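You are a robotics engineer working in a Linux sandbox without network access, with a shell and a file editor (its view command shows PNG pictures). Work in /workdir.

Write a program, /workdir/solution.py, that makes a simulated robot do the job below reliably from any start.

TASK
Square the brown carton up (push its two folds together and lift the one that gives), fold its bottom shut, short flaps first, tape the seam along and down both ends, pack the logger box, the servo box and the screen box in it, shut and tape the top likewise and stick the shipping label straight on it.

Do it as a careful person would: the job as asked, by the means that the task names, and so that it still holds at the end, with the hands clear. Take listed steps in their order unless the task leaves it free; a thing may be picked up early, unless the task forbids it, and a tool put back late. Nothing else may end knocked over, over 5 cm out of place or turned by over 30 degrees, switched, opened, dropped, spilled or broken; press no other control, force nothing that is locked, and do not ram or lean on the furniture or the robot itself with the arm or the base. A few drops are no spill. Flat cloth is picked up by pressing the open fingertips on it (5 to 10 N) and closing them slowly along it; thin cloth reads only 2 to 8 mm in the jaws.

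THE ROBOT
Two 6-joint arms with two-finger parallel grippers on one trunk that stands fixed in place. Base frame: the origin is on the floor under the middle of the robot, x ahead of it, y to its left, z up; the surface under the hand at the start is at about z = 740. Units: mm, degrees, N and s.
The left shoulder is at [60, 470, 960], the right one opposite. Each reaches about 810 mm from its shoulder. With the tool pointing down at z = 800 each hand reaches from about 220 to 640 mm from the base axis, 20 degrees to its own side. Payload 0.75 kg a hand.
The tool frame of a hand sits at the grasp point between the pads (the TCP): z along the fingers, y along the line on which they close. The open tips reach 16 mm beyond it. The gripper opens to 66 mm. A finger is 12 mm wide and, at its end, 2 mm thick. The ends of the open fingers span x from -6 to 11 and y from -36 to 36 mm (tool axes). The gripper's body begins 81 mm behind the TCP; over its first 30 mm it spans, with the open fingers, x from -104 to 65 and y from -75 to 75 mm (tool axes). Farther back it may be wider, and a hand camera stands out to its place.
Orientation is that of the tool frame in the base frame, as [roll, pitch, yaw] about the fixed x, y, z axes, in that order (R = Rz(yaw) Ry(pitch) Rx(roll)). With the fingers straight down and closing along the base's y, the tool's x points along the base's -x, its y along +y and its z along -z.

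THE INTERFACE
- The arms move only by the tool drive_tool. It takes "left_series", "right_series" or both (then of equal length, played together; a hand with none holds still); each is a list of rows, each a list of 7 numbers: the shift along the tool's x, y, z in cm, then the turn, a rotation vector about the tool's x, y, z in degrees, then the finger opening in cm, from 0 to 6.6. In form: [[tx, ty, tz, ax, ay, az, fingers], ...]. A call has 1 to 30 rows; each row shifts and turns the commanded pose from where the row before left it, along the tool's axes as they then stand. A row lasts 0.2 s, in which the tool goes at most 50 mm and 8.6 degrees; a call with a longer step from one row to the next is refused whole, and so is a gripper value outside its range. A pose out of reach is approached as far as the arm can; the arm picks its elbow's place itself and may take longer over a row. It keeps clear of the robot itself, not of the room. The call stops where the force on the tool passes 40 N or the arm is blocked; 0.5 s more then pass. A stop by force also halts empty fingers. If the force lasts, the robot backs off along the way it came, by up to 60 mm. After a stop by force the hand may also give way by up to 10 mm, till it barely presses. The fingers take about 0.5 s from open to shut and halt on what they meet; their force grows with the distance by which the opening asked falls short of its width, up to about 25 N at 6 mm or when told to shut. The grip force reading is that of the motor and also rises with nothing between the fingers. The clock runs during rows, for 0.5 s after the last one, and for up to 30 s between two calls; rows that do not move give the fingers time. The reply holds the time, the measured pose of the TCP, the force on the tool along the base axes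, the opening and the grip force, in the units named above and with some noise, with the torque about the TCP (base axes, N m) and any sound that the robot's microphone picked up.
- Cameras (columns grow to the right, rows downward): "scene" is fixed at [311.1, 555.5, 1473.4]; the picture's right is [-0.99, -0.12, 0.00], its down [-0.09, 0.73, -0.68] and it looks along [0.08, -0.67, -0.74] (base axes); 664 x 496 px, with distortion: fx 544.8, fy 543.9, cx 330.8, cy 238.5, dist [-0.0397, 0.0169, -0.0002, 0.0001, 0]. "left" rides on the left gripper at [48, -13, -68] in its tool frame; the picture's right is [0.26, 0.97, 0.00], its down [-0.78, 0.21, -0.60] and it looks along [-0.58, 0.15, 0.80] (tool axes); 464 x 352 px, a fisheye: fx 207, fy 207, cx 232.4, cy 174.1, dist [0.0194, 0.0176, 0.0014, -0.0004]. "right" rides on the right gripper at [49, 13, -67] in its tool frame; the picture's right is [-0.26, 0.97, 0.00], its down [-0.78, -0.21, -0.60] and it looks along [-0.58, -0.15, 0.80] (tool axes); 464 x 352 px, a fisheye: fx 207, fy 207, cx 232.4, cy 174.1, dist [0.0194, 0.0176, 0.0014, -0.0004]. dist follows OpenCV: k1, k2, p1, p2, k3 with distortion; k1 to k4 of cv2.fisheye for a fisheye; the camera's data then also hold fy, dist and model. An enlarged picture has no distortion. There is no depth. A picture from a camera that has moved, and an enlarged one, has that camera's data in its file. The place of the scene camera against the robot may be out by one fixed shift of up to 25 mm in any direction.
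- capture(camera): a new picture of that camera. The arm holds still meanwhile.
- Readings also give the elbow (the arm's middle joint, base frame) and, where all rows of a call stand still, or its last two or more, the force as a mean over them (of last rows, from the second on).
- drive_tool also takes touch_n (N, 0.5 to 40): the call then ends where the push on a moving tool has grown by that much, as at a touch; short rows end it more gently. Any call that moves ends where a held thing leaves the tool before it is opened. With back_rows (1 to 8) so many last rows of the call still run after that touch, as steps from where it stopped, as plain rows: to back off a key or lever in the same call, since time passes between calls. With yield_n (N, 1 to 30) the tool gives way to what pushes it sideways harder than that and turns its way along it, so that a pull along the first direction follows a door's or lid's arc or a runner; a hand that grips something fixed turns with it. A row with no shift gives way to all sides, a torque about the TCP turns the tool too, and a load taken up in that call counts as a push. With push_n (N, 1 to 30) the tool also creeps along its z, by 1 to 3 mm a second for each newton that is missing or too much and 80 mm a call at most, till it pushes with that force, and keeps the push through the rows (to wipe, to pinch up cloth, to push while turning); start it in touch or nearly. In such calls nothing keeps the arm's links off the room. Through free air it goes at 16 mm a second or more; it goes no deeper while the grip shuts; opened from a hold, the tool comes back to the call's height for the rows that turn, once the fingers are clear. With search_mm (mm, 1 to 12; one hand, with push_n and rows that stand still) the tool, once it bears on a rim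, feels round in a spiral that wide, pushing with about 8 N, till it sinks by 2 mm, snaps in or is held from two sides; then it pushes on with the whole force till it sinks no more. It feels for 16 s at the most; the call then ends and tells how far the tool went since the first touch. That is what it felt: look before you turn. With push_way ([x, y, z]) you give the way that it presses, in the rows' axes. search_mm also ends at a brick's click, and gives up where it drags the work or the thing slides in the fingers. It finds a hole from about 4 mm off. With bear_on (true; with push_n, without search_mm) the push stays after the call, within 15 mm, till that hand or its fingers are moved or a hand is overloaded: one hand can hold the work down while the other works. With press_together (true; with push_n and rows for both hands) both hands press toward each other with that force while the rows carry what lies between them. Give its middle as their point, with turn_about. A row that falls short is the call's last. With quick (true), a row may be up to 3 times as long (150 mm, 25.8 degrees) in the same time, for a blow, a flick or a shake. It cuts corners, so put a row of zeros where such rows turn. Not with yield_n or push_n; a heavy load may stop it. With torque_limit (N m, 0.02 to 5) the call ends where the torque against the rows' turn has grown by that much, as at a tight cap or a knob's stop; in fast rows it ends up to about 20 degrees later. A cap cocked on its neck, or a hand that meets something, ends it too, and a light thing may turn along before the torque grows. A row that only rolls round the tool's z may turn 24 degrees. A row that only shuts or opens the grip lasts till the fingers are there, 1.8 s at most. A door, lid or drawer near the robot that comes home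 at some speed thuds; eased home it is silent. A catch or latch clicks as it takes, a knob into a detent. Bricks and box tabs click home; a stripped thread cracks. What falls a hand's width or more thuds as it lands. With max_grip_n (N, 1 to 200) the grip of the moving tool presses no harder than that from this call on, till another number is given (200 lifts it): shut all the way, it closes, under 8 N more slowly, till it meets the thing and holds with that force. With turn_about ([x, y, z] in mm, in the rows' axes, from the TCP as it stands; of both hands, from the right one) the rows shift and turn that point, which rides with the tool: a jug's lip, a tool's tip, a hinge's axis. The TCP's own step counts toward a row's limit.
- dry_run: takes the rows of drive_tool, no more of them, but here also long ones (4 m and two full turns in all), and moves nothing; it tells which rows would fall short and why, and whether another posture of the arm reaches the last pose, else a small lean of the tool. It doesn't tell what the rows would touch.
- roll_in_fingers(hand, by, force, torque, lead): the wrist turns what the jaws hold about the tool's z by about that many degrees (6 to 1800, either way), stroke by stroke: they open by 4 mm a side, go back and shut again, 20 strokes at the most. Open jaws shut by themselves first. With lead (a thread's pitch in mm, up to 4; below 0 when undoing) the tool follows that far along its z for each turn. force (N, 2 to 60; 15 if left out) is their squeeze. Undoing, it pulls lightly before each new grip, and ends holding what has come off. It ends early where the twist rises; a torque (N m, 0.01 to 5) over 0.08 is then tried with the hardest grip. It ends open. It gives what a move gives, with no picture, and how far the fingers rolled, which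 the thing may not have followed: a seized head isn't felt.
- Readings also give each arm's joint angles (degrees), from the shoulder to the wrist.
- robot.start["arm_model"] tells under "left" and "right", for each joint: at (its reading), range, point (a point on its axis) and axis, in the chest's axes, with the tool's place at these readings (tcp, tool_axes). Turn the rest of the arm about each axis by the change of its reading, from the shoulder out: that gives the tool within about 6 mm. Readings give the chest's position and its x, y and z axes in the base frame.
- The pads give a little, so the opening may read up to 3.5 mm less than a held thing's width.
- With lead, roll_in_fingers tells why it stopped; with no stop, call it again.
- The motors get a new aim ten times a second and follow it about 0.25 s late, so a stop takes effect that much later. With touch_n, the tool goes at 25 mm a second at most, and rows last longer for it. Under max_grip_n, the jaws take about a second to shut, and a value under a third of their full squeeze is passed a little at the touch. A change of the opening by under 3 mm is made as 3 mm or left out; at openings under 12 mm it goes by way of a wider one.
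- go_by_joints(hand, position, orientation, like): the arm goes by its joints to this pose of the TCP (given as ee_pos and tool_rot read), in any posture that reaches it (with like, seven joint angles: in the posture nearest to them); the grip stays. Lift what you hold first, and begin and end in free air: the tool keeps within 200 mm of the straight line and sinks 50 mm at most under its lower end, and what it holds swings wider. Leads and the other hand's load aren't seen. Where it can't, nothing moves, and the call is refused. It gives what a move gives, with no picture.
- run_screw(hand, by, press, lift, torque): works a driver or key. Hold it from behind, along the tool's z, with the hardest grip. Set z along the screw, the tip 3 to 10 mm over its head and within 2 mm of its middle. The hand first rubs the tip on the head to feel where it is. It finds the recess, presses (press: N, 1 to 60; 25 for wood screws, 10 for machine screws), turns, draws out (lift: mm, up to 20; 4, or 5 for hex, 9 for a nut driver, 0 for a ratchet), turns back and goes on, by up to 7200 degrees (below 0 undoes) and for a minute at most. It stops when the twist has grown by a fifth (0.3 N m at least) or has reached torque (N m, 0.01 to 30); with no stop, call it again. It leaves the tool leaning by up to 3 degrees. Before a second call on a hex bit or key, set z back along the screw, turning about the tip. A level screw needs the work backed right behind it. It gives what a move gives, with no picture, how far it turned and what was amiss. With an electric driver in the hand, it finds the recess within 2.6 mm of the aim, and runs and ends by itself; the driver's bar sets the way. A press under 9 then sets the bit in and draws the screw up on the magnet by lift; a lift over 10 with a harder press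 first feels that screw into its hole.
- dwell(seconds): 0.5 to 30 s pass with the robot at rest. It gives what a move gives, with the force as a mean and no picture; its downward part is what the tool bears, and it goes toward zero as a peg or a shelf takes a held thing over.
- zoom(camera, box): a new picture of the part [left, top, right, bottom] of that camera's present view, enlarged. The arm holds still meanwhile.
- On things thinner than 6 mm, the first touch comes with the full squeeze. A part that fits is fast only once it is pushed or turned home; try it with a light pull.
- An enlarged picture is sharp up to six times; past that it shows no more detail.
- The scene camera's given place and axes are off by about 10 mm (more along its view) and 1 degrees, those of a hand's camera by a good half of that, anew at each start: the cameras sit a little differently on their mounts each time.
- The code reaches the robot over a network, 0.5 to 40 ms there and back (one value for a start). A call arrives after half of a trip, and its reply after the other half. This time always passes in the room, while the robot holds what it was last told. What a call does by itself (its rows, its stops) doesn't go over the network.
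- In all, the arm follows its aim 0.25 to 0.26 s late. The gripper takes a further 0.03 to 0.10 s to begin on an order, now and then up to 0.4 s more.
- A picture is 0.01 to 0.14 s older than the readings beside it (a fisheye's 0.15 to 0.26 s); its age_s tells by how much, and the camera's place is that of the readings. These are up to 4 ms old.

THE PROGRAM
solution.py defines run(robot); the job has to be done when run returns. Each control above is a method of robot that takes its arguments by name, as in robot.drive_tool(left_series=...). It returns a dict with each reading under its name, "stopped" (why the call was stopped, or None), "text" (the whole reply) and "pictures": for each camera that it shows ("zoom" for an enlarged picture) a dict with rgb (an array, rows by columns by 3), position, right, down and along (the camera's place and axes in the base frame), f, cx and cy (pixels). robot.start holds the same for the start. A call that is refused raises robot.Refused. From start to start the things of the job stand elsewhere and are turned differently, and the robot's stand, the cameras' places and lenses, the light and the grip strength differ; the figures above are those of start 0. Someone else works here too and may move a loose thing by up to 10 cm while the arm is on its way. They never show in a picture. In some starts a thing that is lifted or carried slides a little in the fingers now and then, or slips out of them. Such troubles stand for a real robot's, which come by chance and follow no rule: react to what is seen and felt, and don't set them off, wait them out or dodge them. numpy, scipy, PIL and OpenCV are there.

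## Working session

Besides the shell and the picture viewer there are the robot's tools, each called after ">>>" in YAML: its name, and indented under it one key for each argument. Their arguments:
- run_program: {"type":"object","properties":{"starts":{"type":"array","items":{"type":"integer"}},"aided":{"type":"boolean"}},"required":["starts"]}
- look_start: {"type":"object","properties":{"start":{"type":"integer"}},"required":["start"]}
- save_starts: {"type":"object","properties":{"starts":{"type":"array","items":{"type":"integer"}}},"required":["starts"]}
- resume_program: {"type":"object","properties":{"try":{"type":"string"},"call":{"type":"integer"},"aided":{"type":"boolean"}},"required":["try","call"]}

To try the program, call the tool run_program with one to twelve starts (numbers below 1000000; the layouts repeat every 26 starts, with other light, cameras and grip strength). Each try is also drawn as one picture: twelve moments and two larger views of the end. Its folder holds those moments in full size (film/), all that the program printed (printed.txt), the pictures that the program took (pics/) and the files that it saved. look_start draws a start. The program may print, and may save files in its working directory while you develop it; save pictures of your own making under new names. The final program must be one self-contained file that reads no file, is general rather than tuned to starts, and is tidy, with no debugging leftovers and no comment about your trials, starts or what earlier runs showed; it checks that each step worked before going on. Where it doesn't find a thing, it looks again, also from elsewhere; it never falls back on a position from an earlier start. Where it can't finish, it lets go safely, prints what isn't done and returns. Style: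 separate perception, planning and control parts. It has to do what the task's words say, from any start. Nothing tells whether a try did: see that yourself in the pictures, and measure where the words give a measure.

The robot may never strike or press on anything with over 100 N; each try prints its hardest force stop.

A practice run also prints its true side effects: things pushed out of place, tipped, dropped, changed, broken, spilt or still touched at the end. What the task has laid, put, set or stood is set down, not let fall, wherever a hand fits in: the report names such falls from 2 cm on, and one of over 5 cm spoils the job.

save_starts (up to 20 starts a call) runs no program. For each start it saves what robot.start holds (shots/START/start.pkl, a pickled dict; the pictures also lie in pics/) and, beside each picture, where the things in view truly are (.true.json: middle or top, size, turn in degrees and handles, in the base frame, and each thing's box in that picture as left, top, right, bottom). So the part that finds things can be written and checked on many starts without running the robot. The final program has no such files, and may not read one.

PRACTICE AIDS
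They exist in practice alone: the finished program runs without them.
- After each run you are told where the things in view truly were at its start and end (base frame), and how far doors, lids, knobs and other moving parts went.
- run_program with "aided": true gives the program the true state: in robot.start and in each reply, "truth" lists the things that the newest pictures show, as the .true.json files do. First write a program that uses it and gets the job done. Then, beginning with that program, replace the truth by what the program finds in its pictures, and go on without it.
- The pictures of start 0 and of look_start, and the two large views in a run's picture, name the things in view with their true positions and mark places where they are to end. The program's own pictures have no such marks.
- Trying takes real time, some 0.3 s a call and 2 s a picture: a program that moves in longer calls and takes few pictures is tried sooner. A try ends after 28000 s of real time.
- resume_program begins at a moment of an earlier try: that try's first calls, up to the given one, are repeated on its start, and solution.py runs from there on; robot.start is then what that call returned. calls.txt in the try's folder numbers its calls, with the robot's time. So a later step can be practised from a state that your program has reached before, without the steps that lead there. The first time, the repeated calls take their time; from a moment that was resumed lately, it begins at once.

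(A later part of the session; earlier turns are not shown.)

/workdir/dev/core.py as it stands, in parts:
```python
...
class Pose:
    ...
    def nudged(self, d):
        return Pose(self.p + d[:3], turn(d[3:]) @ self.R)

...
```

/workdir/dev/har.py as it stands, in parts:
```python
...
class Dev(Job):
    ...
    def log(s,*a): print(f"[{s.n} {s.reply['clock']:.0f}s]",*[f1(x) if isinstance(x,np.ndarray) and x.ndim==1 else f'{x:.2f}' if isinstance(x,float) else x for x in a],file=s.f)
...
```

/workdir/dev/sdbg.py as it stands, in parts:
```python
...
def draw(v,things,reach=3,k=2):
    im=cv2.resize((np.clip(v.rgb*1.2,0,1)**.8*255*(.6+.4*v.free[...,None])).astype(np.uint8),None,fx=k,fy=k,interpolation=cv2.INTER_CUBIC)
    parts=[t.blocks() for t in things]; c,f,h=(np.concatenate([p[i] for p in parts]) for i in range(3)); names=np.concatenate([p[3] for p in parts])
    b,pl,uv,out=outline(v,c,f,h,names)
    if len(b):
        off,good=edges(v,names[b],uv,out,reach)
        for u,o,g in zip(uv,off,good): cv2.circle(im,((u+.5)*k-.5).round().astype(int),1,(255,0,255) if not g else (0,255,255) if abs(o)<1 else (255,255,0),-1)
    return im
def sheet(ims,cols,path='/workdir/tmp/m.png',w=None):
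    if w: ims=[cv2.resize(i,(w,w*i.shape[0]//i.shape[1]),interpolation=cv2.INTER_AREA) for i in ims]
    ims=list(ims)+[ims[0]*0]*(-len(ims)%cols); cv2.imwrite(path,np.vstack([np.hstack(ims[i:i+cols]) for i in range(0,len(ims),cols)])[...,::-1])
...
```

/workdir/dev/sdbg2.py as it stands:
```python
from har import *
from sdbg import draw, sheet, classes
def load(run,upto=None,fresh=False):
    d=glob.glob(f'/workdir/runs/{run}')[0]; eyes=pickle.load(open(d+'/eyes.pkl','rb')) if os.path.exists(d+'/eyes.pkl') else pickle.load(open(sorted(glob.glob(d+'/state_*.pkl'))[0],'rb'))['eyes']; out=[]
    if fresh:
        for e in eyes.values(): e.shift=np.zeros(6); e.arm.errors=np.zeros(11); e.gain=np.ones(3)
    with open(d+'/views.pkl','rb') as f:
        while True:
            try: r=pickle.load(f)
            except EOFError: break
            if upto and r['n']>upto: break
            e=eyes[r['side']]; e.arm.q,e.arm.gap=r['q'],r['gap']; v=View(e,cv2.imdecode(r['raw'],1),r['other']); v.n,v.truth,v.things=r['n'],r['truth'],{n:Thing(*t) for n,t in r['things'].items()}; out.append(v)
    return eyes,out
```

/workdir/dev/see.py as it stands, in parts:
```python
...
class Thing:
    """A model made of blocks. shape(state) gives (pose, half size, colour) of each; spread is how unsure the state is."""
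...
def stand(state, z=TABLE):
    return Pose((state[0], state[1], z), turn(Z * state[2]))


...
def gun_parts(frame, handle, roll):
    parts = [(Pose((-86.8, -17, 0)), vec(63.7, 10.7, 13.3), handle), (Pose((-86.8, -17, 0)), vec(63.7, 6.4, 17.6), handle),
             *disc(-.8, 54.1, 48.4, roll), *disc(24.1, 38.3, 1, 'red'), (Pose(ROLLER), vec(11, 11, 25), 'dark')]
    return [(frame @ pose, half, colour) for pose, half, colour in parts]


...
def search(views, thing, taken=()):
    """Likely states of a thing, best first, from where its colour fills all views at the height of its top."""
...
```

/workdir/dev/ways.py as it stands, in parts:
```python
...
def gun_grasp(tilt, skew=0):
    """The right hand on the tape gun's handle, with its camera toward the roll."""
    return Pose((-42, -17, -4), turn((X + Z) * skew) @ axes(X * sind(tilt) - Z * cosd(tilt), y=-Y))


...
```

View /workdir/tmp/m.png

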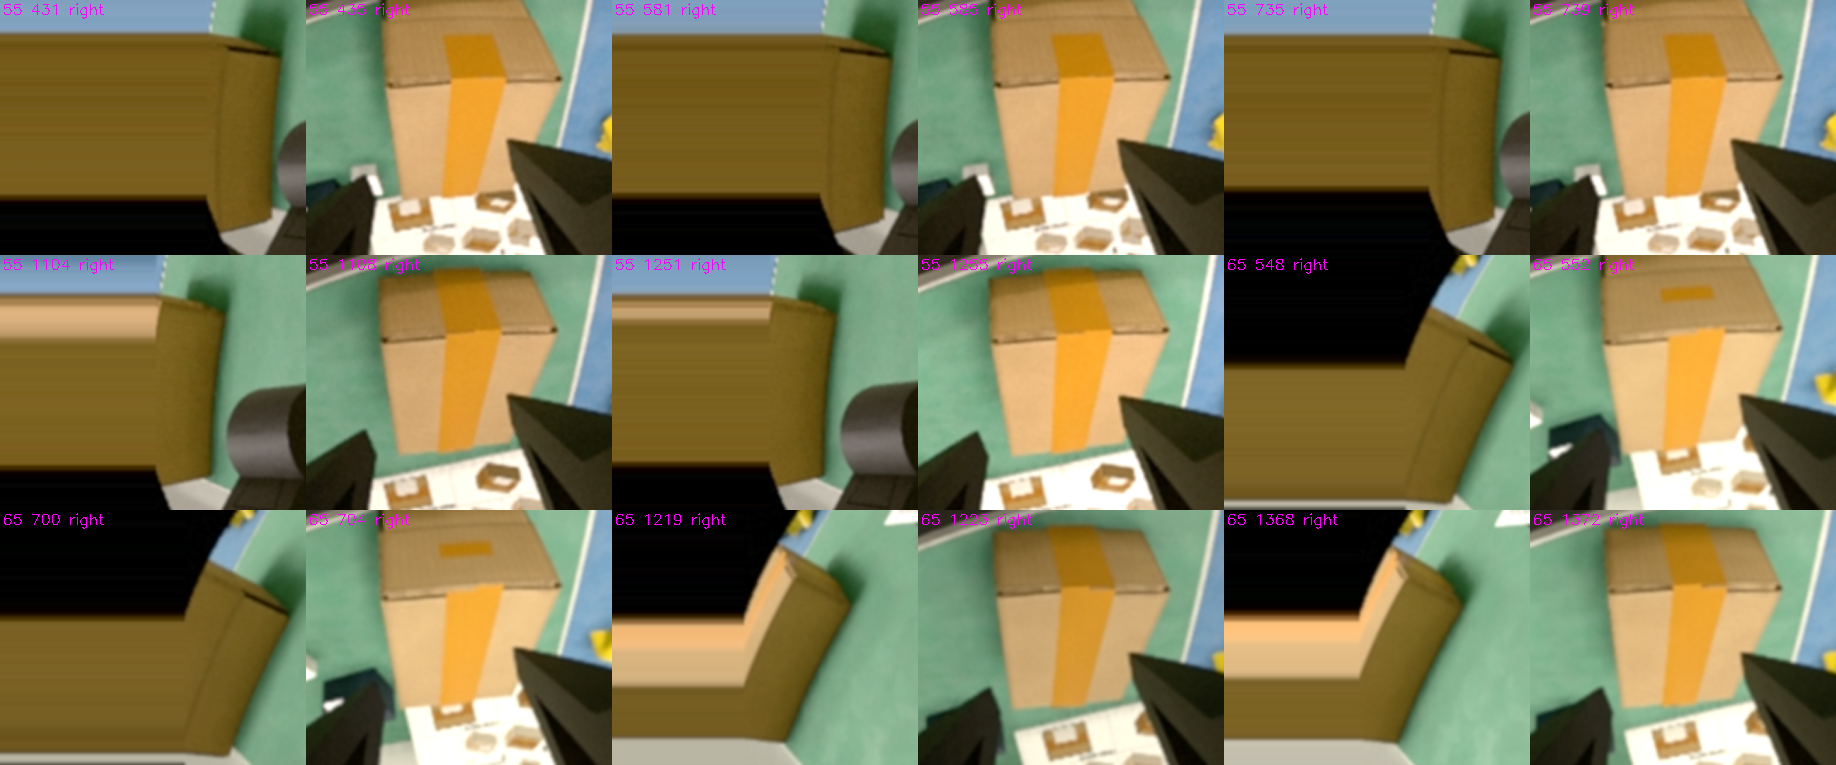

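```bash
cd /workdir; awk -F'[[ ]' '($2>=512 && $2<=532)||($2>=662 && $2<=684)' runs/113_start65/log.txt | grep -E "roll|heard|gun" | sed 's/ c\[.*//; s/\.0\b//g; s/ [0-9]*s\]/]/; s/ F \[[^]]*\]//' | cut -c1-140
```

```text
[512] roll [-134 5 32] [0 0 0] e [2.2 0.3 3.3] [0.3 0.1 -0.2] M [-4.2 0.3 2] gap 21.80
[514]   gun [-2.2 -0.1 1.3 -2.7 4.1 -0.3] share 0.74 gap 21.80
[517]    gun d[-0 -0 0 -0 0 -0] pv49 roller[15 -138 5] ph34 axis[-3 4]
[518] roll [-132 -5 32] [0 0 0] e [1.3 1.3 3.6] [0.4 0.1 -0] M [-4.9 -1.6 2.5] gap 21.80
[521] roll [-125 -5 32] [0 0 0] e [1.3 -4.4 0.1] [-0.1 0.2 0.3] M [-6.9 -1 3.4] gap 21.80
[522] roll [-125 -5 32] [0 6.5 0] e [0.5 -2.1 0.7] [0.5 -0.1 0.4] M [-7.9 -1 6.1] gap 21.80
[523] roll [-125 -5 32] [0 9.5 0] e [0.4 0 1.2] [1.1 -0.5 0.3] M [-11.9 -1.4 8.7] gap 22.10
[524] roll [-125 -5 32] [0 11.1 0] e [-0.3 3.9 1.4] [1.5 -0.8 0.1] M [-10.2 -0.2 8.2] gap 22.70
[525] roll [-125 -5 32] [0 13 0] e [-0.3 4.1 1.6] [1.5 -0.8 0.1] M [-12.1 -5.5 8.8] gap 22.70
[526] >> heard: snap, rip
[526] roll [-125 -52 32] [0 14.5 0] e [0.3 4 -0.5] [2 -1.8 0.5] M [-12.7 3.8 10.6] gap 23.00
[529]    gun d[-0 -2 5 -5 4 6] pv45 roller[12 -131 -66] ph37 axis[-4 3]
[530] >> heard: snap
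[530] roll [-125 -52 46] [0 10.2 0] e [0.9 3.9 -1.5] [2.5 -1.8 1] M [-7.1 -0.6 5.7] gap 23.00
[531] roll [-150 70 55] [0 0 0] e [0.5 -1.9 -0.5] [0.4 -0.1 -0.1] M [-3.3 0.9 2.3] gap 22.70
[663]    gun d[-0 -0 1 -1 1 -0] pv53 roller[3 -98 13] ph78 axis[1 1]
[664] roll [-134 5 32] [0 0 0] e [1.2 -0.7 0.6] [0.4 0 0.1] M [-2.1 3.4 2.3] gap 21.80
[666]   gun [-2.3 -0.1 1.1 -2.9 4.5 -0.6] share 0.69 gap 21.80
[669]    gun d[-0 0 -0 -0 -0 -0] pv49 roller[13 -140 3] ph34 axis[-2 4]
[670] roll [-132 -5 32] [0 0 0] e [0.2 0.5 2.4] [0.2 0.3 0] M [-5 -1.4 2.6] gap 21.80
[673] roll [-125 -5 32] [0 0 0] e [-0 -5 -2.9] [-0.2 0.1 0.3] M [-5.3 -2.9 3.1] gap 21.80
[674] roll [-125 -5 32] [0 6.5 0] e [-0 -2.7 -2.1] [0.7 -0.6 0.4] M [-7.1 1 6.2] gap 21.80
[675] roll [-125 -5 32] [0 9.5 0] e [-0.4 0.9 -1.9] [1.1 -1 0.2] M [-8.6 0.8 8.3] gap 22.40
[676] roll [-125 -5 32] [0 11 0] e [-1.1 4 -1.8] [1.4 -1.2 0] M [-8.4 0.9 8.4] gap 23.00
[677] roll [-125 -5 32] [0 12.3 0] e [-1.1 4.1 -1.7] [1.4 -1.2 0] M [-10.1 2.4 9.3] gap 23.00
[678] roll [-125 -52 32] [0 12.3 0] e [-0.6 4 -1.7] [1.6 -1.3 0.3] M [-9.4 4 9.5] gap 23.00
[681]    gun d[-0 -2 5 -5 4 6] pv45 roller[10 -132 -69] ph38 axis[-4 2]
[682] >> heard: snap
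[682] roll [-125 -52 46] [0 8.6 0] e [-0.1 3.3 -2.5] [2.3 -1.7 1] M [-5.7 -1.7 5.5] gap 23.00
[683] roll [-150 70 55] [0 0 0] e [-0.7 0.2 -2] [0.1 -0.4 -0] M [-0.4 2.6 1] gap 22.70
```

```bash
cd /workdir; awk -F'[[ ]' '($2>=816 && $2<=832)' runs/113_start65/log.txt | grep -E "roll|heard|gun" | sed 's/ c\[.*//; s/\.0\b//g; s/ [0-9]*s\]/]/; s/ F \[[^]]*\]//' | cut -c1-140; grep -n "capture" runs/113_start65/calls.txt | sed -n '1p'; ls runs/113_start65/pics | grep -E "(scene|zoom).png" | sed -n '1,36p' | tr '\n' ' '
```

```text
[816] roll [-134 5 32] [0 0 0] e [0.8 0.1 1.9] [0.6 0.1 -0] M [0.5 1 1.9] gap 21.80
[818]   gun [-2.3 -0.2 1.4 -3.1 4.3 -0.3] share 0.71 gap 21.80
[821]    gun d[-0 0 0 -0 0 -0] pv48 roller[13 -139 4] ph34 axis[-2 4]
[822] roll [-132 -5 32] [0 0 0] e [0.5 0.3 1.1] [0.3 0.1 -0.2] M [-4.2 0.6 2.1] gap 21.80
[824] roll [-125 -5 32] [0 0 0] e [1.5 -3.1 1.1] [-0.2 0.4 0.2] M [-2.9 1.5 2.7] gap 21.80
[825] >> heard: rip
[825] roll [-125 -5 32] [0 6.5 0] e [0.7 0.3 1.5] [0.5 -0.1 0.3] M [-8.8 0.8 7.3] gap 22.10
[826] roll [-125 -5 32] [0 9.2 0] e [0.4 2.4 1.6] [0.8 -0.4 0.2] M [-6.6 1.3 7.9] gap 22.10
[827] roll [-125 -5 32] [0 11.3 0] e [0.5 6.5 2.2] [1.3 -0.8 -0.2] M [-10.4 -1 9.2] gap 23.00
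[828] roll [-125 -5 32] [0 12.5 0] e [0.5 6.6 2.2] [1.3 -0.8 -0.2] M [-9.2 4.8 10.3] gap 23.00
[829] >> heard: rip
[829] roll [-125 -52 32] [0 12.5 0] e [-0.4 5.7 0.7] [1.9 -1.3 0.2] M [-10.8 4 9.7] gap 23.00
[832]    gun d[0 -1 6 -3 5 7] pv43 roller[12 -129 -66] ph38 axis[-6 1]
5:5 5.3 s capture
000_scene.png 1194_scene.png 1203_scene.png 1214_scene.png 1220_scene.png 1228_scene.png 1229_scene.png 1230_zoom.png 1242_scene.png 1248_scene.png 1259_scene.png 1263_scene.png 1264_zoom.png 1345_scene.png 1353_scene.png 1366_scene.png 1372_scene.png 1381_scene.png 1382_scene.png 1383_zoom.png 1393_scene.png 1399_scene.png 1408_scene.png 1412_scene.png 1413_zoom.png 1497_scene.png 1505_scene.png 1515_scene.png 1521_scene.png 1528_scene.png 1529_scene.png 1530_zoom.png 1542_scene.png 1548_scene.png 1558_scene.png 1562_scene.png 
```

```bash
cd /workdir; ls runs/113_start65/pics | grep -E "^[5-9].._(scene|zoom).png" | tr '\n' ' '; python - <<'E'
import cv2,glob,numpy as np
z=sorted(glob.glob('/workdir/runs/113_start65/pics/[5-9]??_zoom.png')); sc=sorted(glob.glob('/workdir/runs/113_start65/pics/[5-9]??_scene.png'))
out=[]
for k in (3,5):
    b=[f for f in sc if f<z[k]]
    for f in b[-3:-1]:
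        im=cv2.imread(f); out.append(im)
cv2.imwrite('/workdir/tmp/m.png',np.vstack([np.hstack(out[:2]),np.hstack(out[2:])]))
E
```

```text
514_scene.png 522_scene.png 531_scene.png 537_scene.png 545_scene.png 546_scene.png 547_zoom.png 558_scene.png 564_scene.png 576_scene.png 580_scene.png 581_zoom.png 665_scene.png 673_scene.png 683_scene.png 689_scene.png 698_scene.png 699_scene.png 700_zoom.png 712_scene.png 718_scene.png 730_scene.png 734_scene.png 735_zoom.png 821_scene.png 829_scene.png 839_scene.png 845_scene.png 854_scene.png 855_scene.png 856_zoom.png 866_scene.png 872_scene.png 883_scene.png 887_scene.png 888_zoom.png 
```

View /workdir/tmp/m.png

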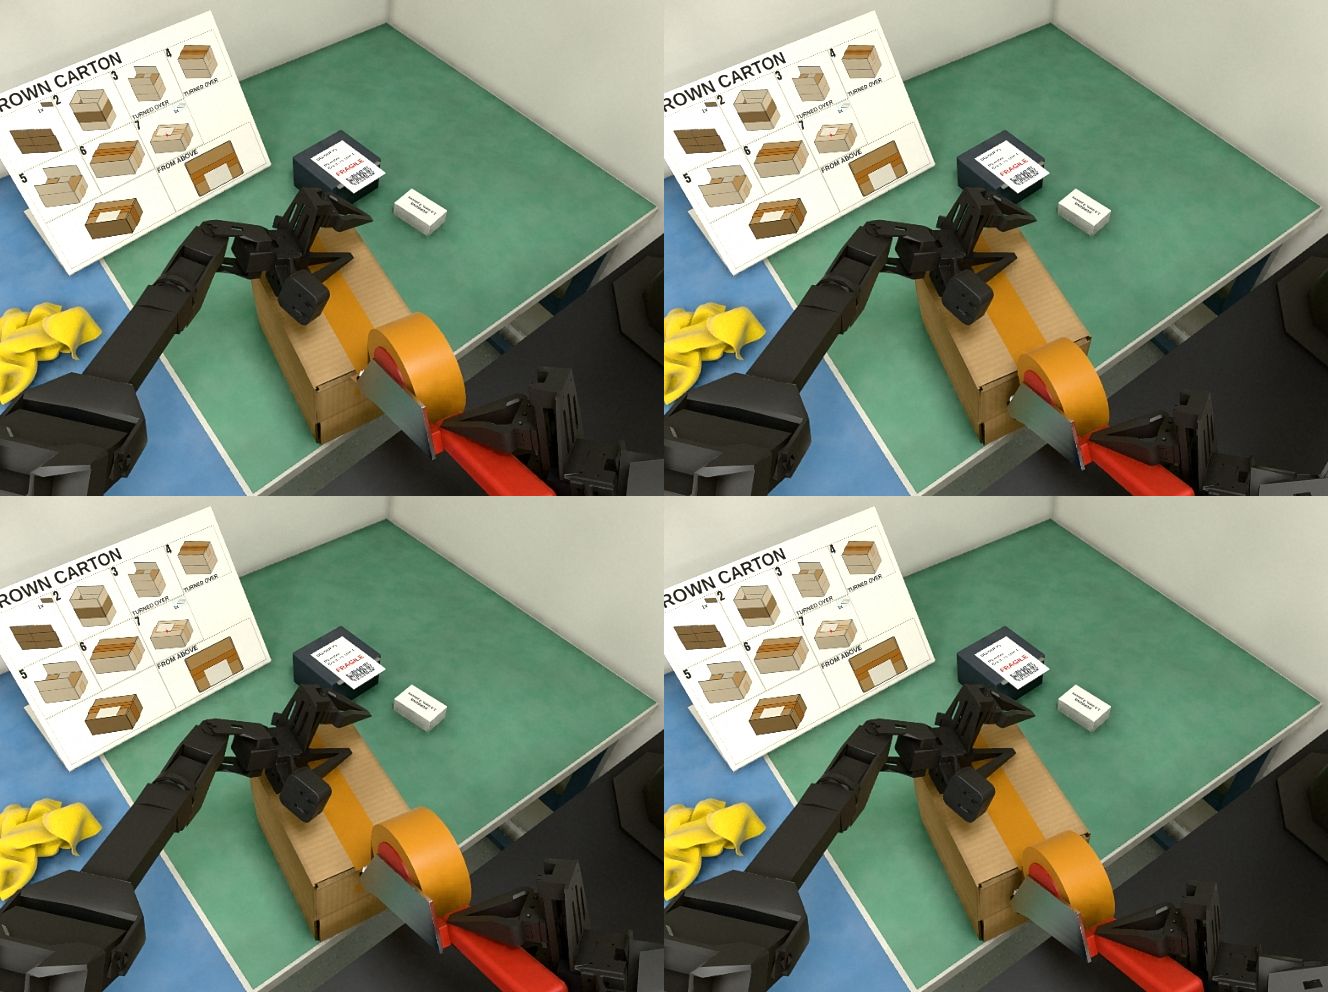

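```bash
cd /workdir; cat > tmp/q5.py <<'E'
"""in-hand fit variants against contacts"""
import sys,re; sys.path.insert(0,'/workdir/dev')
from sdbg2 import *
def data():
    if os.path.exists('/workdir/tmp/q5.pkl'): return pickle.load(open('/workdir/tmp/q5.pkl','rb'))
    D=[]
    for run in ('113_start52','113_start56','113_start60','113_start55','113_start65'):
        eyes,V=load(run); last=None; k=0
        for l in open(f'/workdir/runs/{run}/log.txt'):
            m=re.search(r'roll \[(.*?)\] \[(.*?)\]',l)
            if m: last=[[float(x) for x in g.split()] for g in m.groups()]
            if 'gun d' in l and last and any(last[1]):
                v=[v for v in V if v.n<=int(l[1:].split()[0])][-1]; c=v.things['carton']; kind='far' if last[0][0]==125 else 'near' if last[0][0]==-125 else 'top'
                if (kind=='far' or run[-2:] in('55','65')) and k<8: v.truth=v.things=None; D.append((run[-2:],kind,v,stand(c.state,c.level+45.5))); k+=1
                last=None
        del V
    pickle.dump(D,open('/workdir/tmp/q5.pkl','wb')); return D
def unmask(v):
    rows,cols=v.rgb.shape[:2]; f=np.zeros((rows,cols),np.uint8); cv2.circle(f,v.eye.centre.astype(int),int(v.eye.f[0]*1.08),1,-1); f[:3]=f[rows-25:]=0; v.free=f
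def run(shape,un=False,spread=(6,1,6,3,10,5),pics=()):
    out={}; ims=[]
    for i,(st,kind,v,top) in enumerate(data()):
        if un: unmask(v)
        e=gun_grasp(54 if kind!='near' else 46).inv()
        t=Thing(partial(shape,v.tool,e),np.zeros(6),spread); sh=fit([v],[t],(40,30,20,12,8,5,3,2),slop=SLOP/100)[0]
        G=top.inv()@v.tool@Pose().nudged(t.state)@e; r=G.at(ROLLER)
        out.setdefault(st+kind,[]).append(f"{dict(far=r[1]-125,near=r[1]+125,top=r[2]-13.3)[kind]:.0f}/{r[0]:.0f}({sh*10:.0f})")
        if i in pics: ims.append(draw(v,[t])[:,100:760])
    print(*[k+' '+' '.join(x) for k,x in out.items()],sep=' | ')
    if ims: sheet(ims,3,w=620)
if __name__=='__main__':
    run(held_gun_shape)
    s2=lambda tool,e,st: gun_parts(tool@Pose().nudged(st)@e,'red','roll')
    s3=lambda tool,e,st: gun_parts(tool@Pose().nudged(st)@e,'dark','roll')
    run(s2); run(s3); run(held_gun_shape,True); run(s2,True,pics=(0,1,3))
E
python tmp/q5.py
```

```text
52far -10/-8(7) | 56far -12/-10(8) | 60far -6/-6(8) | 55far 2/-6(9) 1/-1(8) | 55top -0/5(8) -0/6(9) -0/5(8) -1/7(9) | 55near -4/15(8) -4/16(8) | 65far 0/-2(9) 0/-4(9) | 65top 1/5(8) 1/5(9) 1/5(8) 0/3(9) | 65near -6/11(7) -8/7(8)
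52far 1/-10(7) | 56far 0/-13(7) | 60far 2/-8(7) | 55far 2/-6(9) 1/-0(8) | 55top 0/5(8) 2/4(7) 0/5(8) 1/3(8) | 55near -2/4(5) -3/8(4) | 65far 0/-1(8) 0/-4(8) | 65top 0/5(8) 1/3(7) 1/5(8) 1/1(7) | 65near -3/1(6) -3/-2(6)
52far 2/-10(7) | 56far -0/-13(8) | 60far 1/-8(7) | 55far -1/-6(9) -0/-0(9) | 55top 0/5(9) 2/3(7) 1/5(9) 3/3(7) | 55near 2/-9(8) 1/-9(8) | 65far -2/-1(8) -2/-4(8) | 65top 1/5(9) 3/3(7) 1/5(9) 3/1(8) | 65near -1/-10(8) -1/-13(8)
52far 3/-11(5) | 56far 0/-12(7) | 60far 2/-8(8) | 55far 1/-6(8) 1/-0(8) | 55top -1/5(8) -0/5(8) -1/6(8) -0/4(8) | 55near -6/9(6) -7/9(7) | 65far 0/-1(8) 0/-3(8) | 65top 0/5(8) 0/5(8) 0/5(8) 0/3(8) | 65near -2/-8(8) -2/-11(8)
52far 2/-10(6) | 56far 0/-13(6) | 60far 1/-7(6) | 55far 2/-6(8) 1/-0(8) | 55top 0/5(8) 1/3(7) 0/5(8) 1/3(7) | 55near 1/-9(7) 1/-8(7) | 65far 0/-1(8) 0/-3(8) | 65top 0/5(8) 1/3(7) 1/5(8) 1/1(7) | 65near -2/-10(7) -2/-13(7)
```

View /workdir/tmp/m.png

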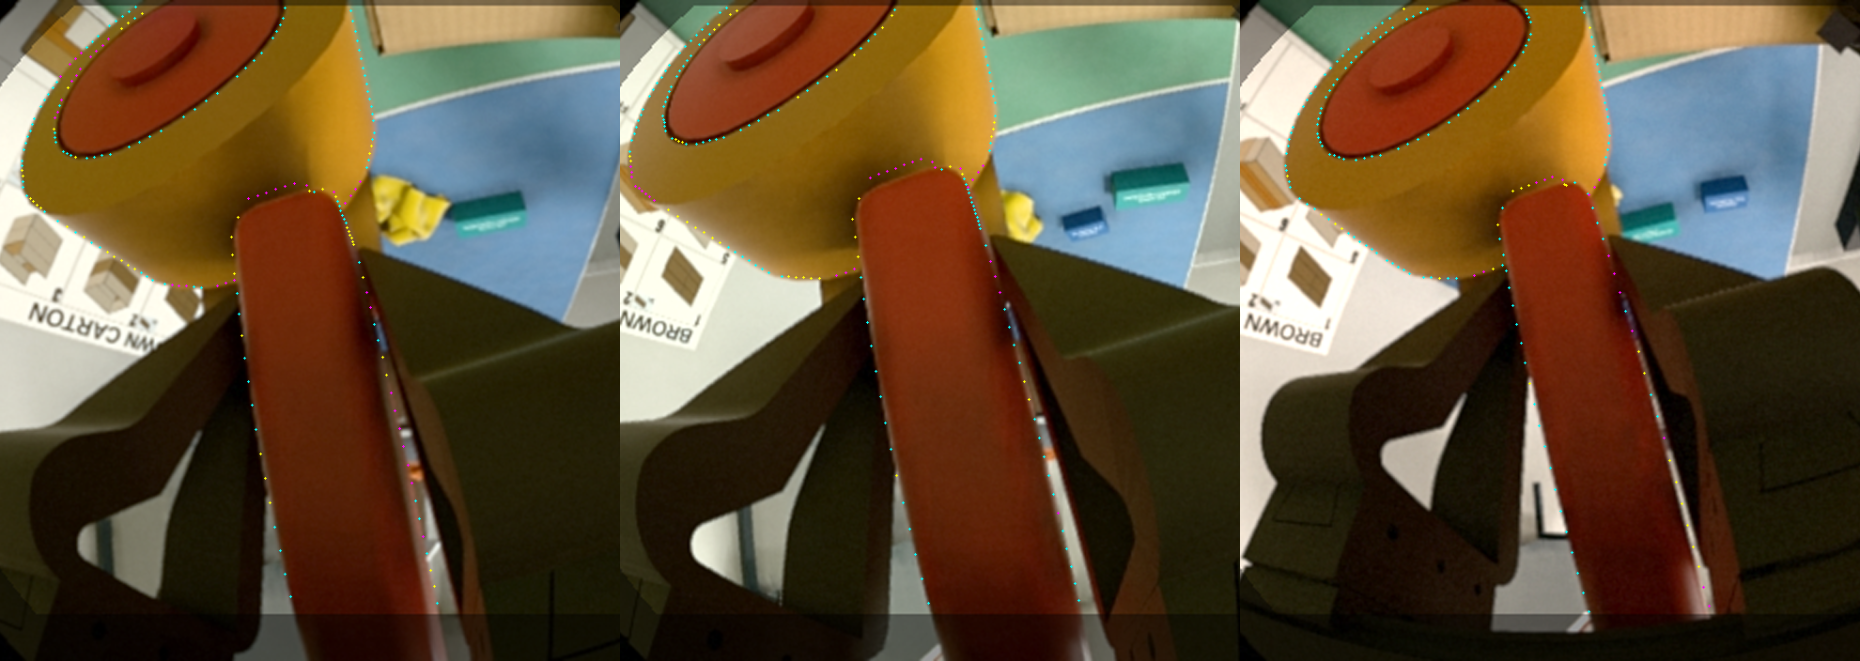

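```bash
cd /workdir && wc -l dev/*.py && cat dev/core.py
```

```text
   156 dev/base.py
    59 dev/bot.py
    12 dev/c1.py
    31 dev/c2.py
    15 dev/c3.py
   381 dev/core.py
    66 dev/dbg.py
    72 dev/ex.py
    48 dev/ex1.py
    13 dev/ex2.py
    82 dev/fit.py
    37 dev/hand.py
    96 dev/har.py
     8 dev/hist.py
    17 dev/id.py
    11 dev/id2.py
    11 dev/id3.py
   328 dev/job.py
   727 dev/job2.py
    17 dev/ortho.py
    25 dev/ov.py
    86 dev/plan.py
    33 dev/sdbg.py
    13 dev/sdbg2.py
   443 dev/see.py
    24 dev/shapes.py
   318 dev/ways.py
  3129 total
"""geometry, kinematics, low-level control"""
import numpy as np
from scipy.spatial.transform import Rotation

SIDES = ('left', 'right')
X, Y, Z = np.eye(3)
TABLE = 740.0
TIP = 16 * Z


def vec(*a):
    return np.array(a, float)


def unit(v):
    return np.asarray(v, float) / np.linalg.norm(v)


def norm(v):
    return float(np.linalg.norm(v))


def sind(a):
    return np.sin(np.radians(a))


def cosd(a):
    return np.cos(np.radians(a))


def atand(y, x):
    return np.degrees(np.arctan2(y, x))


def wrap(a, period=360):
    return (a + period / 2) % period - period / 2


def cross(a, b):
    return np.array([a[1] * b[2] - a[2] * b[1], a[2] * b[0] - a[0] * b[2], a[0] * b[1] - a[1] * b[0]])


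def turn(v):
    """Rotation matrix of a rotation vector in degrees."""
    a = norm(v)
    if a < 1e-9:
        return np.eye(3)
    x, y, z = v / a
    k = np.array([[0, -z, y], [z, 0, -x], [-y, x, 0]])
    return np.eye(3) + sind(a) * k + (1 - cosd(a)) * k @ k


def rotvec(R):
    return Rotation.from_matrix(R).as_rotvec(degrees=True)


def axes(z, x=None, y=None):
    """Right-handed axes with this z, and x or y as near to the given one as can be."""
    z = unit(z)
    y = unit(cross(z, x)) if y is None else unit(y - z * (y @ z))
    return np.c_[cross(y, z), y, z]


class Pose:
    def __init__(self, p=(0, 0, 0), R=np.eye(3)):
        self.p, self.R = np.array(p, float), R

    def __matmul__(self, other):
        return Pose(self.at(other.p), self.R @ other.R)

    def __add__(self, shift):
        return Pose(self.p + shift, self.R)

    def __sub__(self, shift):
        return Pose(self.p - shift, self.R)

    def inv(self):
        return Pose(-self.p @ self.R, self.R.T)

    def at(self, *point):
        return np.array(point if len(point) == 3 else point[0], float) @ self.R.T + self.p

    def local(self, point):
        return (point - self.p) @ self.R

    def nudged(self, d):
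        return Pose(self.p + d[:3], turn(d[3:]) @ self.R)

    def minus(self, other):
        return np.r_[self.p - other.p, rotvec(self.R @ other.R.T)]

    def turned(self, v, about):
        R = turn(v)
        return Pose(about + R @ (self.p - about), R @ self.R)

    def toward(self, other, share):
        return self.nudged(other.minus(self) * share)


UPPER, FORE, HAND = np.hypot(300, 60), 300.0, 199.7
LIMITS = np.array([[-175, -104, 2, -175, -105, -175], [175, 70, 178, 175, 126, 175]], float)
TOOL_AXES = np.array([[0, 0, 1], [0, 1, 0], [-1, 0, 0.]])
SIGN = {'left': 1, 'right': -1}


def shoulder(side):
    return vec(60, 470 * SIGN[side], 960)


def chain(side, q):
    """Tool pose, and a point and the direction of each joint's axis."""
    s, S = SIGN[side], shoulder(side)
    upper = turn(-s * q[0] * Z) @ turn(q[1] * Y)
    elbow = S + upper @ vec(60, 0, 300)
    fore = upper @ turn((q[2] - 90) * Y)
    wrist = elbow + fore[:, 0] * FORE
    hand = fore @ turn(-s * q[3] * X) @ turn(q[4] * Y)
    tool = Pose(wrist + hand[:, 0] * HAND, hand @ turn(-s * q[5] * X) @ TOOL_AXES)
    return (tool, np.array([S, S, elbow, wrist, wrist, wrist]),
            np.array([-s * Z, upper[:, 1], upper[:, 1], -s * fore[:, 0], hand[:, 1], -s * hand[:, 0]]))


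def fk(side, q):
    return chain(side, q)[0]


def ik(side, pose, near=None, margin=0, by_bend=False):
    """Joint angles for a pose (the wrist's posture nearest to near), or None."""
    s = SIGN[side]
    w = pose.p - pose.R[:, 2] * HAND - shoulder(side)
    d = norm(w)
    if not 60 < d < UPPER + FORE - 1:
        return None
    azimuth, rise = atand(w[1], w[0]), atand(w[2], np.hypot(w[0], w[1]))
    upper = rise + np.degrees(np.arccos((UPPER ** 2 + d * d - FORE ** 2) / (2 * UPPER * d)))
    fore = rise - np.degrees(np.arccos((FORE ** 2 + d * d - UPPER ** 2) / (2 * FORE * d)))
    q2 = atand(300, 60) - upper
    T = (turn(azimuth * Z) @ turn(-fore * Y)).T @ pose.R
    z, found = T[:, 2], []
    for flip in (1, -1):
        bend = flip * np.degrees(np.arccos(np.clip(z[0], -1, 1)))
        roll = atand(flip * z[1], -flip * z[2])
        rest = (turn(roll * X) @ turn(bend * Y)).T @ T
        found.append(vec(-s * azimuth, q2, 90 - fore - q2, -s * roll, bend, -s * atand(rest[2, 1], rest[1, 1])))
    q = found[0] if near is None else min(found, key=lambda q: np.abs(wrap(q - near))[[4] if by_bend else [3, 4, 5]].sum())
    if margin is None or (np.all(q > LIMITS[0] + margin) and np.all(q < LIMITS[1] - margin)):
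        return q
    return None


def weight_torques(side, q, load=(0, Z)):
    tool, points, dirs = chain(side, q)
    S, elbow, wrist = points[1:4]
    parts = [(.8, (S + elbow) / 2, 1), (.8, elbow + (wrist - elbow) * .61, 2), (.85, tool.at(0, 0, -107), 5),
             (load[0], tool.at(load[1]), 5)]
    tau = np.zeros(6)
    for mass, centre, last in parts:
        arm = (centre - points) / 1000
        tau[:last + 1] += (9.81 * mass * (dirs[:, 1] * arm[:, 0] - dirs[:, 0] * arm[:, 1]))[:last + 1]
    return tau


def filled(poses):
    """The path through these poses in short steps."""
    path = poses[:1]
    for a, b in zip(poses, poses[1:]):
        d = b.minus(a)
        n = int(max(norm(d[:3]) / 50, norm(d[3:]) / 12)) + 1
        path += [a.nudged(d * k / n) for k in range(1, n + 1)]
    return path


def posture(side, poses, now=None, bends=(90, -90)):
    """(room to the joints' ends and to a straight wrist, joint angles along it) for the wrist posture that suits a path best."""
    found, poses = [], filled(poses)
    for near in [vec(0, 0, 0, 0, bend, 0) for bend in bends] if now is None else [now]:
        room, path = 60, []
        for pose in poses:
            q = ik(side, pose, path[-1] if path else near, None, by_bend=not path and now is None)
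            if q is None:
                room = -360
                break
            step = np.abs(q - path[-1]).max() if path else 0
            trunk = min(norm(pose.at(20, y, -127) - vec(58, 488 * SIGN[side], 914)) for y in (43, -43)) - 194
            path.append(q)
            bend = max(0, q[4] * np.sign(path[0][4]))
            room = min(room, *(q - LIMITS[0]), *((LIMITS[1] - q) * (1, 3, 1, 1, 1, 1)), 2 * (q[2] - 20), 70 - step, trunk, 4 + bend * 1.2)
        found.append((room - .02 * np.abs([q[3:] for q in path] or 0).mean(), path))
    return max(found, key=lambda f: f[0])


SAG, GIVE = vec(0, .137, .125, .68, .32, 5.5), vec(.73, .17, .15, .62, .31, 5.5)
DRAG, DRAG_LOAD = vec(.13, .2, .5, .2, .3, .2), vec(0, .09, 0, 0, 0, 0)


class Failed(Exception):
    pass


class Arm:
    """What is known of one arm. Poses are true ones: the readings corrected by the errors of its joints and of its base."""

    def __init__(self, side, reading):
        self.side = side
        self.errors = np.zeros(11)
        self.load = (0, Z)
        self.grip = 66.0
        self.read(reading)
        self.settle()

    def read(self, r):
        s = self.side
        self.reading = Pose(r[s + '_ee_pos'], Rotation.from_euler('xyz', r[s + '_tool_rot'], degrees=True).as_matrix())
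        joints = np.delete(np.array(r[s + '_joint angles'], float), 2)
        q = ik(s, self.reading, joints, None)
        self.q = joints if q is None or np.abs(q - joints).max() > 3 else q
        self.force = np.array(r[s + '_contact_force'], float)
        self.moment = np.array(r[s + '_moment'], float)
        self.gap, self.squeeze = r[s + '_finger_gap'], r[s + '_grasp_force']

    @property
    def offset(self):
        return self.errors[:6]

    @property
    def base(self):
        return Pose().turned(vec(*self.errors[9:], 0), shoulder(self.side)) + self.errors[6:9]

    @property
    def pose(self):
        return self.base @ fk(self.side, self.q + self.offset)

    @property
    def error(self):
        return self.pose.minus(self.goal)

    def settle(self):
        """After a stop the robot's command is where the arm stands."""
        self.goal, self.aim, self.lead, self.sent, self.strain = self.pose, self.q, np.zeros(6), self.reading, np.zeros(9)
        self.ease()

    def ease(self):
        """Have the next move drop the correction and the push."""
        self.fix, self.push = np.zeros(6), (np.zeros(3), TIP)

    def command(self, goal, strain, near, lead):
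        """Joint target, friction lead and the pose to command so that the tool truly comes to goal; strain is a correction and a force."""
        q = ik(self.side, self.base.inv() @ goal.nudged(strain[:6]), near, None)
        if q is None or np.abs(q - near).max() > (100 if abs(q[4]) > 15 else 200) or np.any((q - self.offset - LIMITS[0]) * (LIMITS[1] - q + self.offset) < 0):
            raise Failed(f'the {self.side} hand cannot reach {goal.p.round()}')
        q = q - self.offset
        tau = weight_torques(self.side, q, self.load)
        drag = DRAG + DRAG_LOAD * np.abs(tau)
        lead = np.zeros(6) if lead is None else np.clip(lead + 8 * (q - near), -drag, drag)
        tool, points, dirs = chain(self.side, q)
        press = np.cross(dirs, tool.at(self.push[1]) - points) @ strain[6:] / 1000
        return q, lead, fk(self.side, q - SAG * tau + GIVE * press + lead)


class Control:
    def __init__(self, robot):
        self.robot = robot
        self.arms = {s: Arm(s, robot.start) for s in SIDES}
        self.reply = robot.start

    def __getitem__(self, side):
        return self.arms[side]

    def call(self, name, **args):
        try:
            reply = getattr(self.robot, name)(**args)
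        except self.robot.Refused as refusal:
            raise Failed(f'the robot refuses a move: {refusal}')
        if 'left_ee_pos' in reply:
            self.reply = reply
            for arm in self.arms.values():
                arm.read(reply)
        return reply

    def jump(self, side, goal, near=None):
        """Go by the joints through free air; along the same curve by rows, if the robot will not."""
        arm = self[side]
        arm.ease()
        arm.strain = np.zeros(9)
        q = ik(side, goal, near)
        if q is None:
            raise Failed(f'the {side} hand cannot reach {goal.p.round()}')
        way = np.linspace(arm.q + arm.offset, q, int(np.abs(q - arm.q).max() / 6) + 2)[1:]
        q, _, sent = arm.command(goal, arm.strain, q, None)
        try:
            reply = self.call('go_by_joints', hand=side, position=sent.p.tolist(), like=np.insert(q, 2, 0).tolist(),
                              orientation=Rotation.from_matrix(sent.R).as_euler('xyz', degrees=True).tolist())
        except Failed:
            return self.move({side: [fk(side, q) for q in way]})
        arm.goal, arm.aim, arm.sent, arm.lead = goal, q, sent, np.zeros(6)
        for s in SIDES:
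            if reply['stopped'] and (s == side or f'({s} hand)' in reply['stopped']):
                self[s].settle()
        return not reply['stopped']

    def move(self, paths, speed=150, spin=30, grip={}, push={}, wait=0, relax=True, **options):
        """Move the hands together through their lists of poses; False if the robot stopped on the way.

        push gives a hand's force (one, or one for each pose) and the point of the tool at which it acts."""
        paths = {s: p if isinstance(p, list) else [p] for s, p in paths.items()}
        count = max(map(len, paths.values()))
        goals = {s: [(self[s].goal, self[s].strain)] for s in paths}
        for i in range(count):
            ends = {s: (p[min(i, len(p) - 1)] or goals[s][-1][0], np.r_[self[s].fix, np.broadcast_to(push.get(s, self[s].push)[0], (count, 3))[i]])
                    for s, p in paths.items()}
            steps = [ends[s][0].minus(goals[s][-1][0]) + (ends[s][1] - goals[s][-1][1])[:6] for s in paths]
            n = int(np.ceil(max(max(norm(d[:3]) / speed, norm(d[3:]) / spin, .01) for d in steps) * 5 - 1e-6))
            for s in paths:
                (pose, before), (end, after) = goals[s][-1], ends[s]
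                goals[s] += [(pose.toward(end, k / n), before + (after - before) * k / n) for k in range(1, n + 1)]
        plan = {}
        for s in paths:
            arm = self[s]
            arm.grip, arm.strain = grip.get(s, arm.grip), goals[s][-1][1]
            arm.push = (arm.strain[6:], push.get(s, arm.push)[1])
            plan[s] = [(arm.goal, arm.aim, arm.lead, arm.sent)]
            for goal, strain in goals[s][1:] + goals[s][-1:] * (wait + relax):
                plan[s].append((goal, *arm.command(goal, strain, *plan[s][-1][1:3])))
            if relax:
                plan[s].append((goal, *arm.command(goal, strain, plan[s][-1][1], None)))
        return self.play(plan, options)

    def play(self, plan, options, tries=3):
        """Send each hand's list of (goal, joints, lead, command), which begins with its present state."""
        lists = list(plan.values())
        for i in reversed(range(1, len(lists[0]))):
            steps = [rows[i][3].minus(rows[i - 1][3]) for rows in lists]
            n = int(max(max(norm(d[:3]) / 45, norm(d[3:]) / 8) for d in steps)) + 1
            for rows in lists:
                rows[i:i] = [(*rows[i][:3], rows[i - 1][3].toward(rows[i][3], k / n)) for k in range(1, n)]
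        for first in range(0, len(lists[0]) - 1, 30):
            part = {s: rows[first:first + 31] for s, rows in plan.items()}
            series = {s + '_series': [[*(a[3].local(b[3].p) / 10).tolist(), *rotvec(a[3].R.T @ b[3].R).tolist(), self[s].grip / 10]
                                      for a, b in zip(rows, rows[1:])] for s, rows in part.items()}
            reply = self.call('drive_tool', **series, **options)
            short = [s for s in part if f'{s} hand out of reach' in reply['text']]
            stopped = reply['stopped'] or (short and 'out of reach')
            reached = len(part[s := next(iter(part))]) - 1
            if stopped:
                reached = min(range(reached + 1), key=lambda k: sum(norm(rows[k][3].minus(self[s].reading)) for s, rows in part.items()))
            for s, rows in part.items():
                arm = self[s]
                arm.goal, arm.aim, arm.lead, arm.sent = rows[reached]
                if reply['stopped'] and (f'({s} hand)' in stopped or len(part) == 1):
                    arm.settle()
                elif s in short:
                    arm.goal, arm.aim, arm.sent = arm.pose, arm.q, arm.sent.nudged(arm.error)
            if stopped and 'left the tool' in stopped and tries:
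                rest = {s: [(self[s].goal, self[s].aim, self[s].lead, self[s].sent)] + rows[first + reached:] for s, rows in plan.items()}
                return self.play(rest, options, tries - 1)
            if stopped:
                return False
        return True

    def trim(self, *sides, tol=1.2, free=(), tries=3):
        """Correct what is left between the hands and their goals, but for the free directions."""
        for _ in range(tries):
            off = []
            for s in sides:
                e = self[s].error
                for d in free:
                    e[:3] -= d * (e[:3] @ d)
                if norm(e[:3]) > tol or norm(e[3:]) > max(1, tol / 2):
                    self[s].fix = np.clip(self[s].fix - .8 * np.clip(e, -10, 10), -25, 25)
                    off.append(s)
            if not off or not self.move({s: None for s in off}):
                break

    def follow(self, paths, gain=.7, most=30, **options):
        """Go through the poses one by one against a load, making up for what the arms give way."""
        for poses in zip(*paths.values()):
            if not self.move(dict(zip(paths, poses)), relax=False, **options):
                return False
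            for s in paths:
                self[s].fix[:3] = np.clip(self[s].fix[:3] - gain * self[s].error[:3], -most, most)
        return True
```

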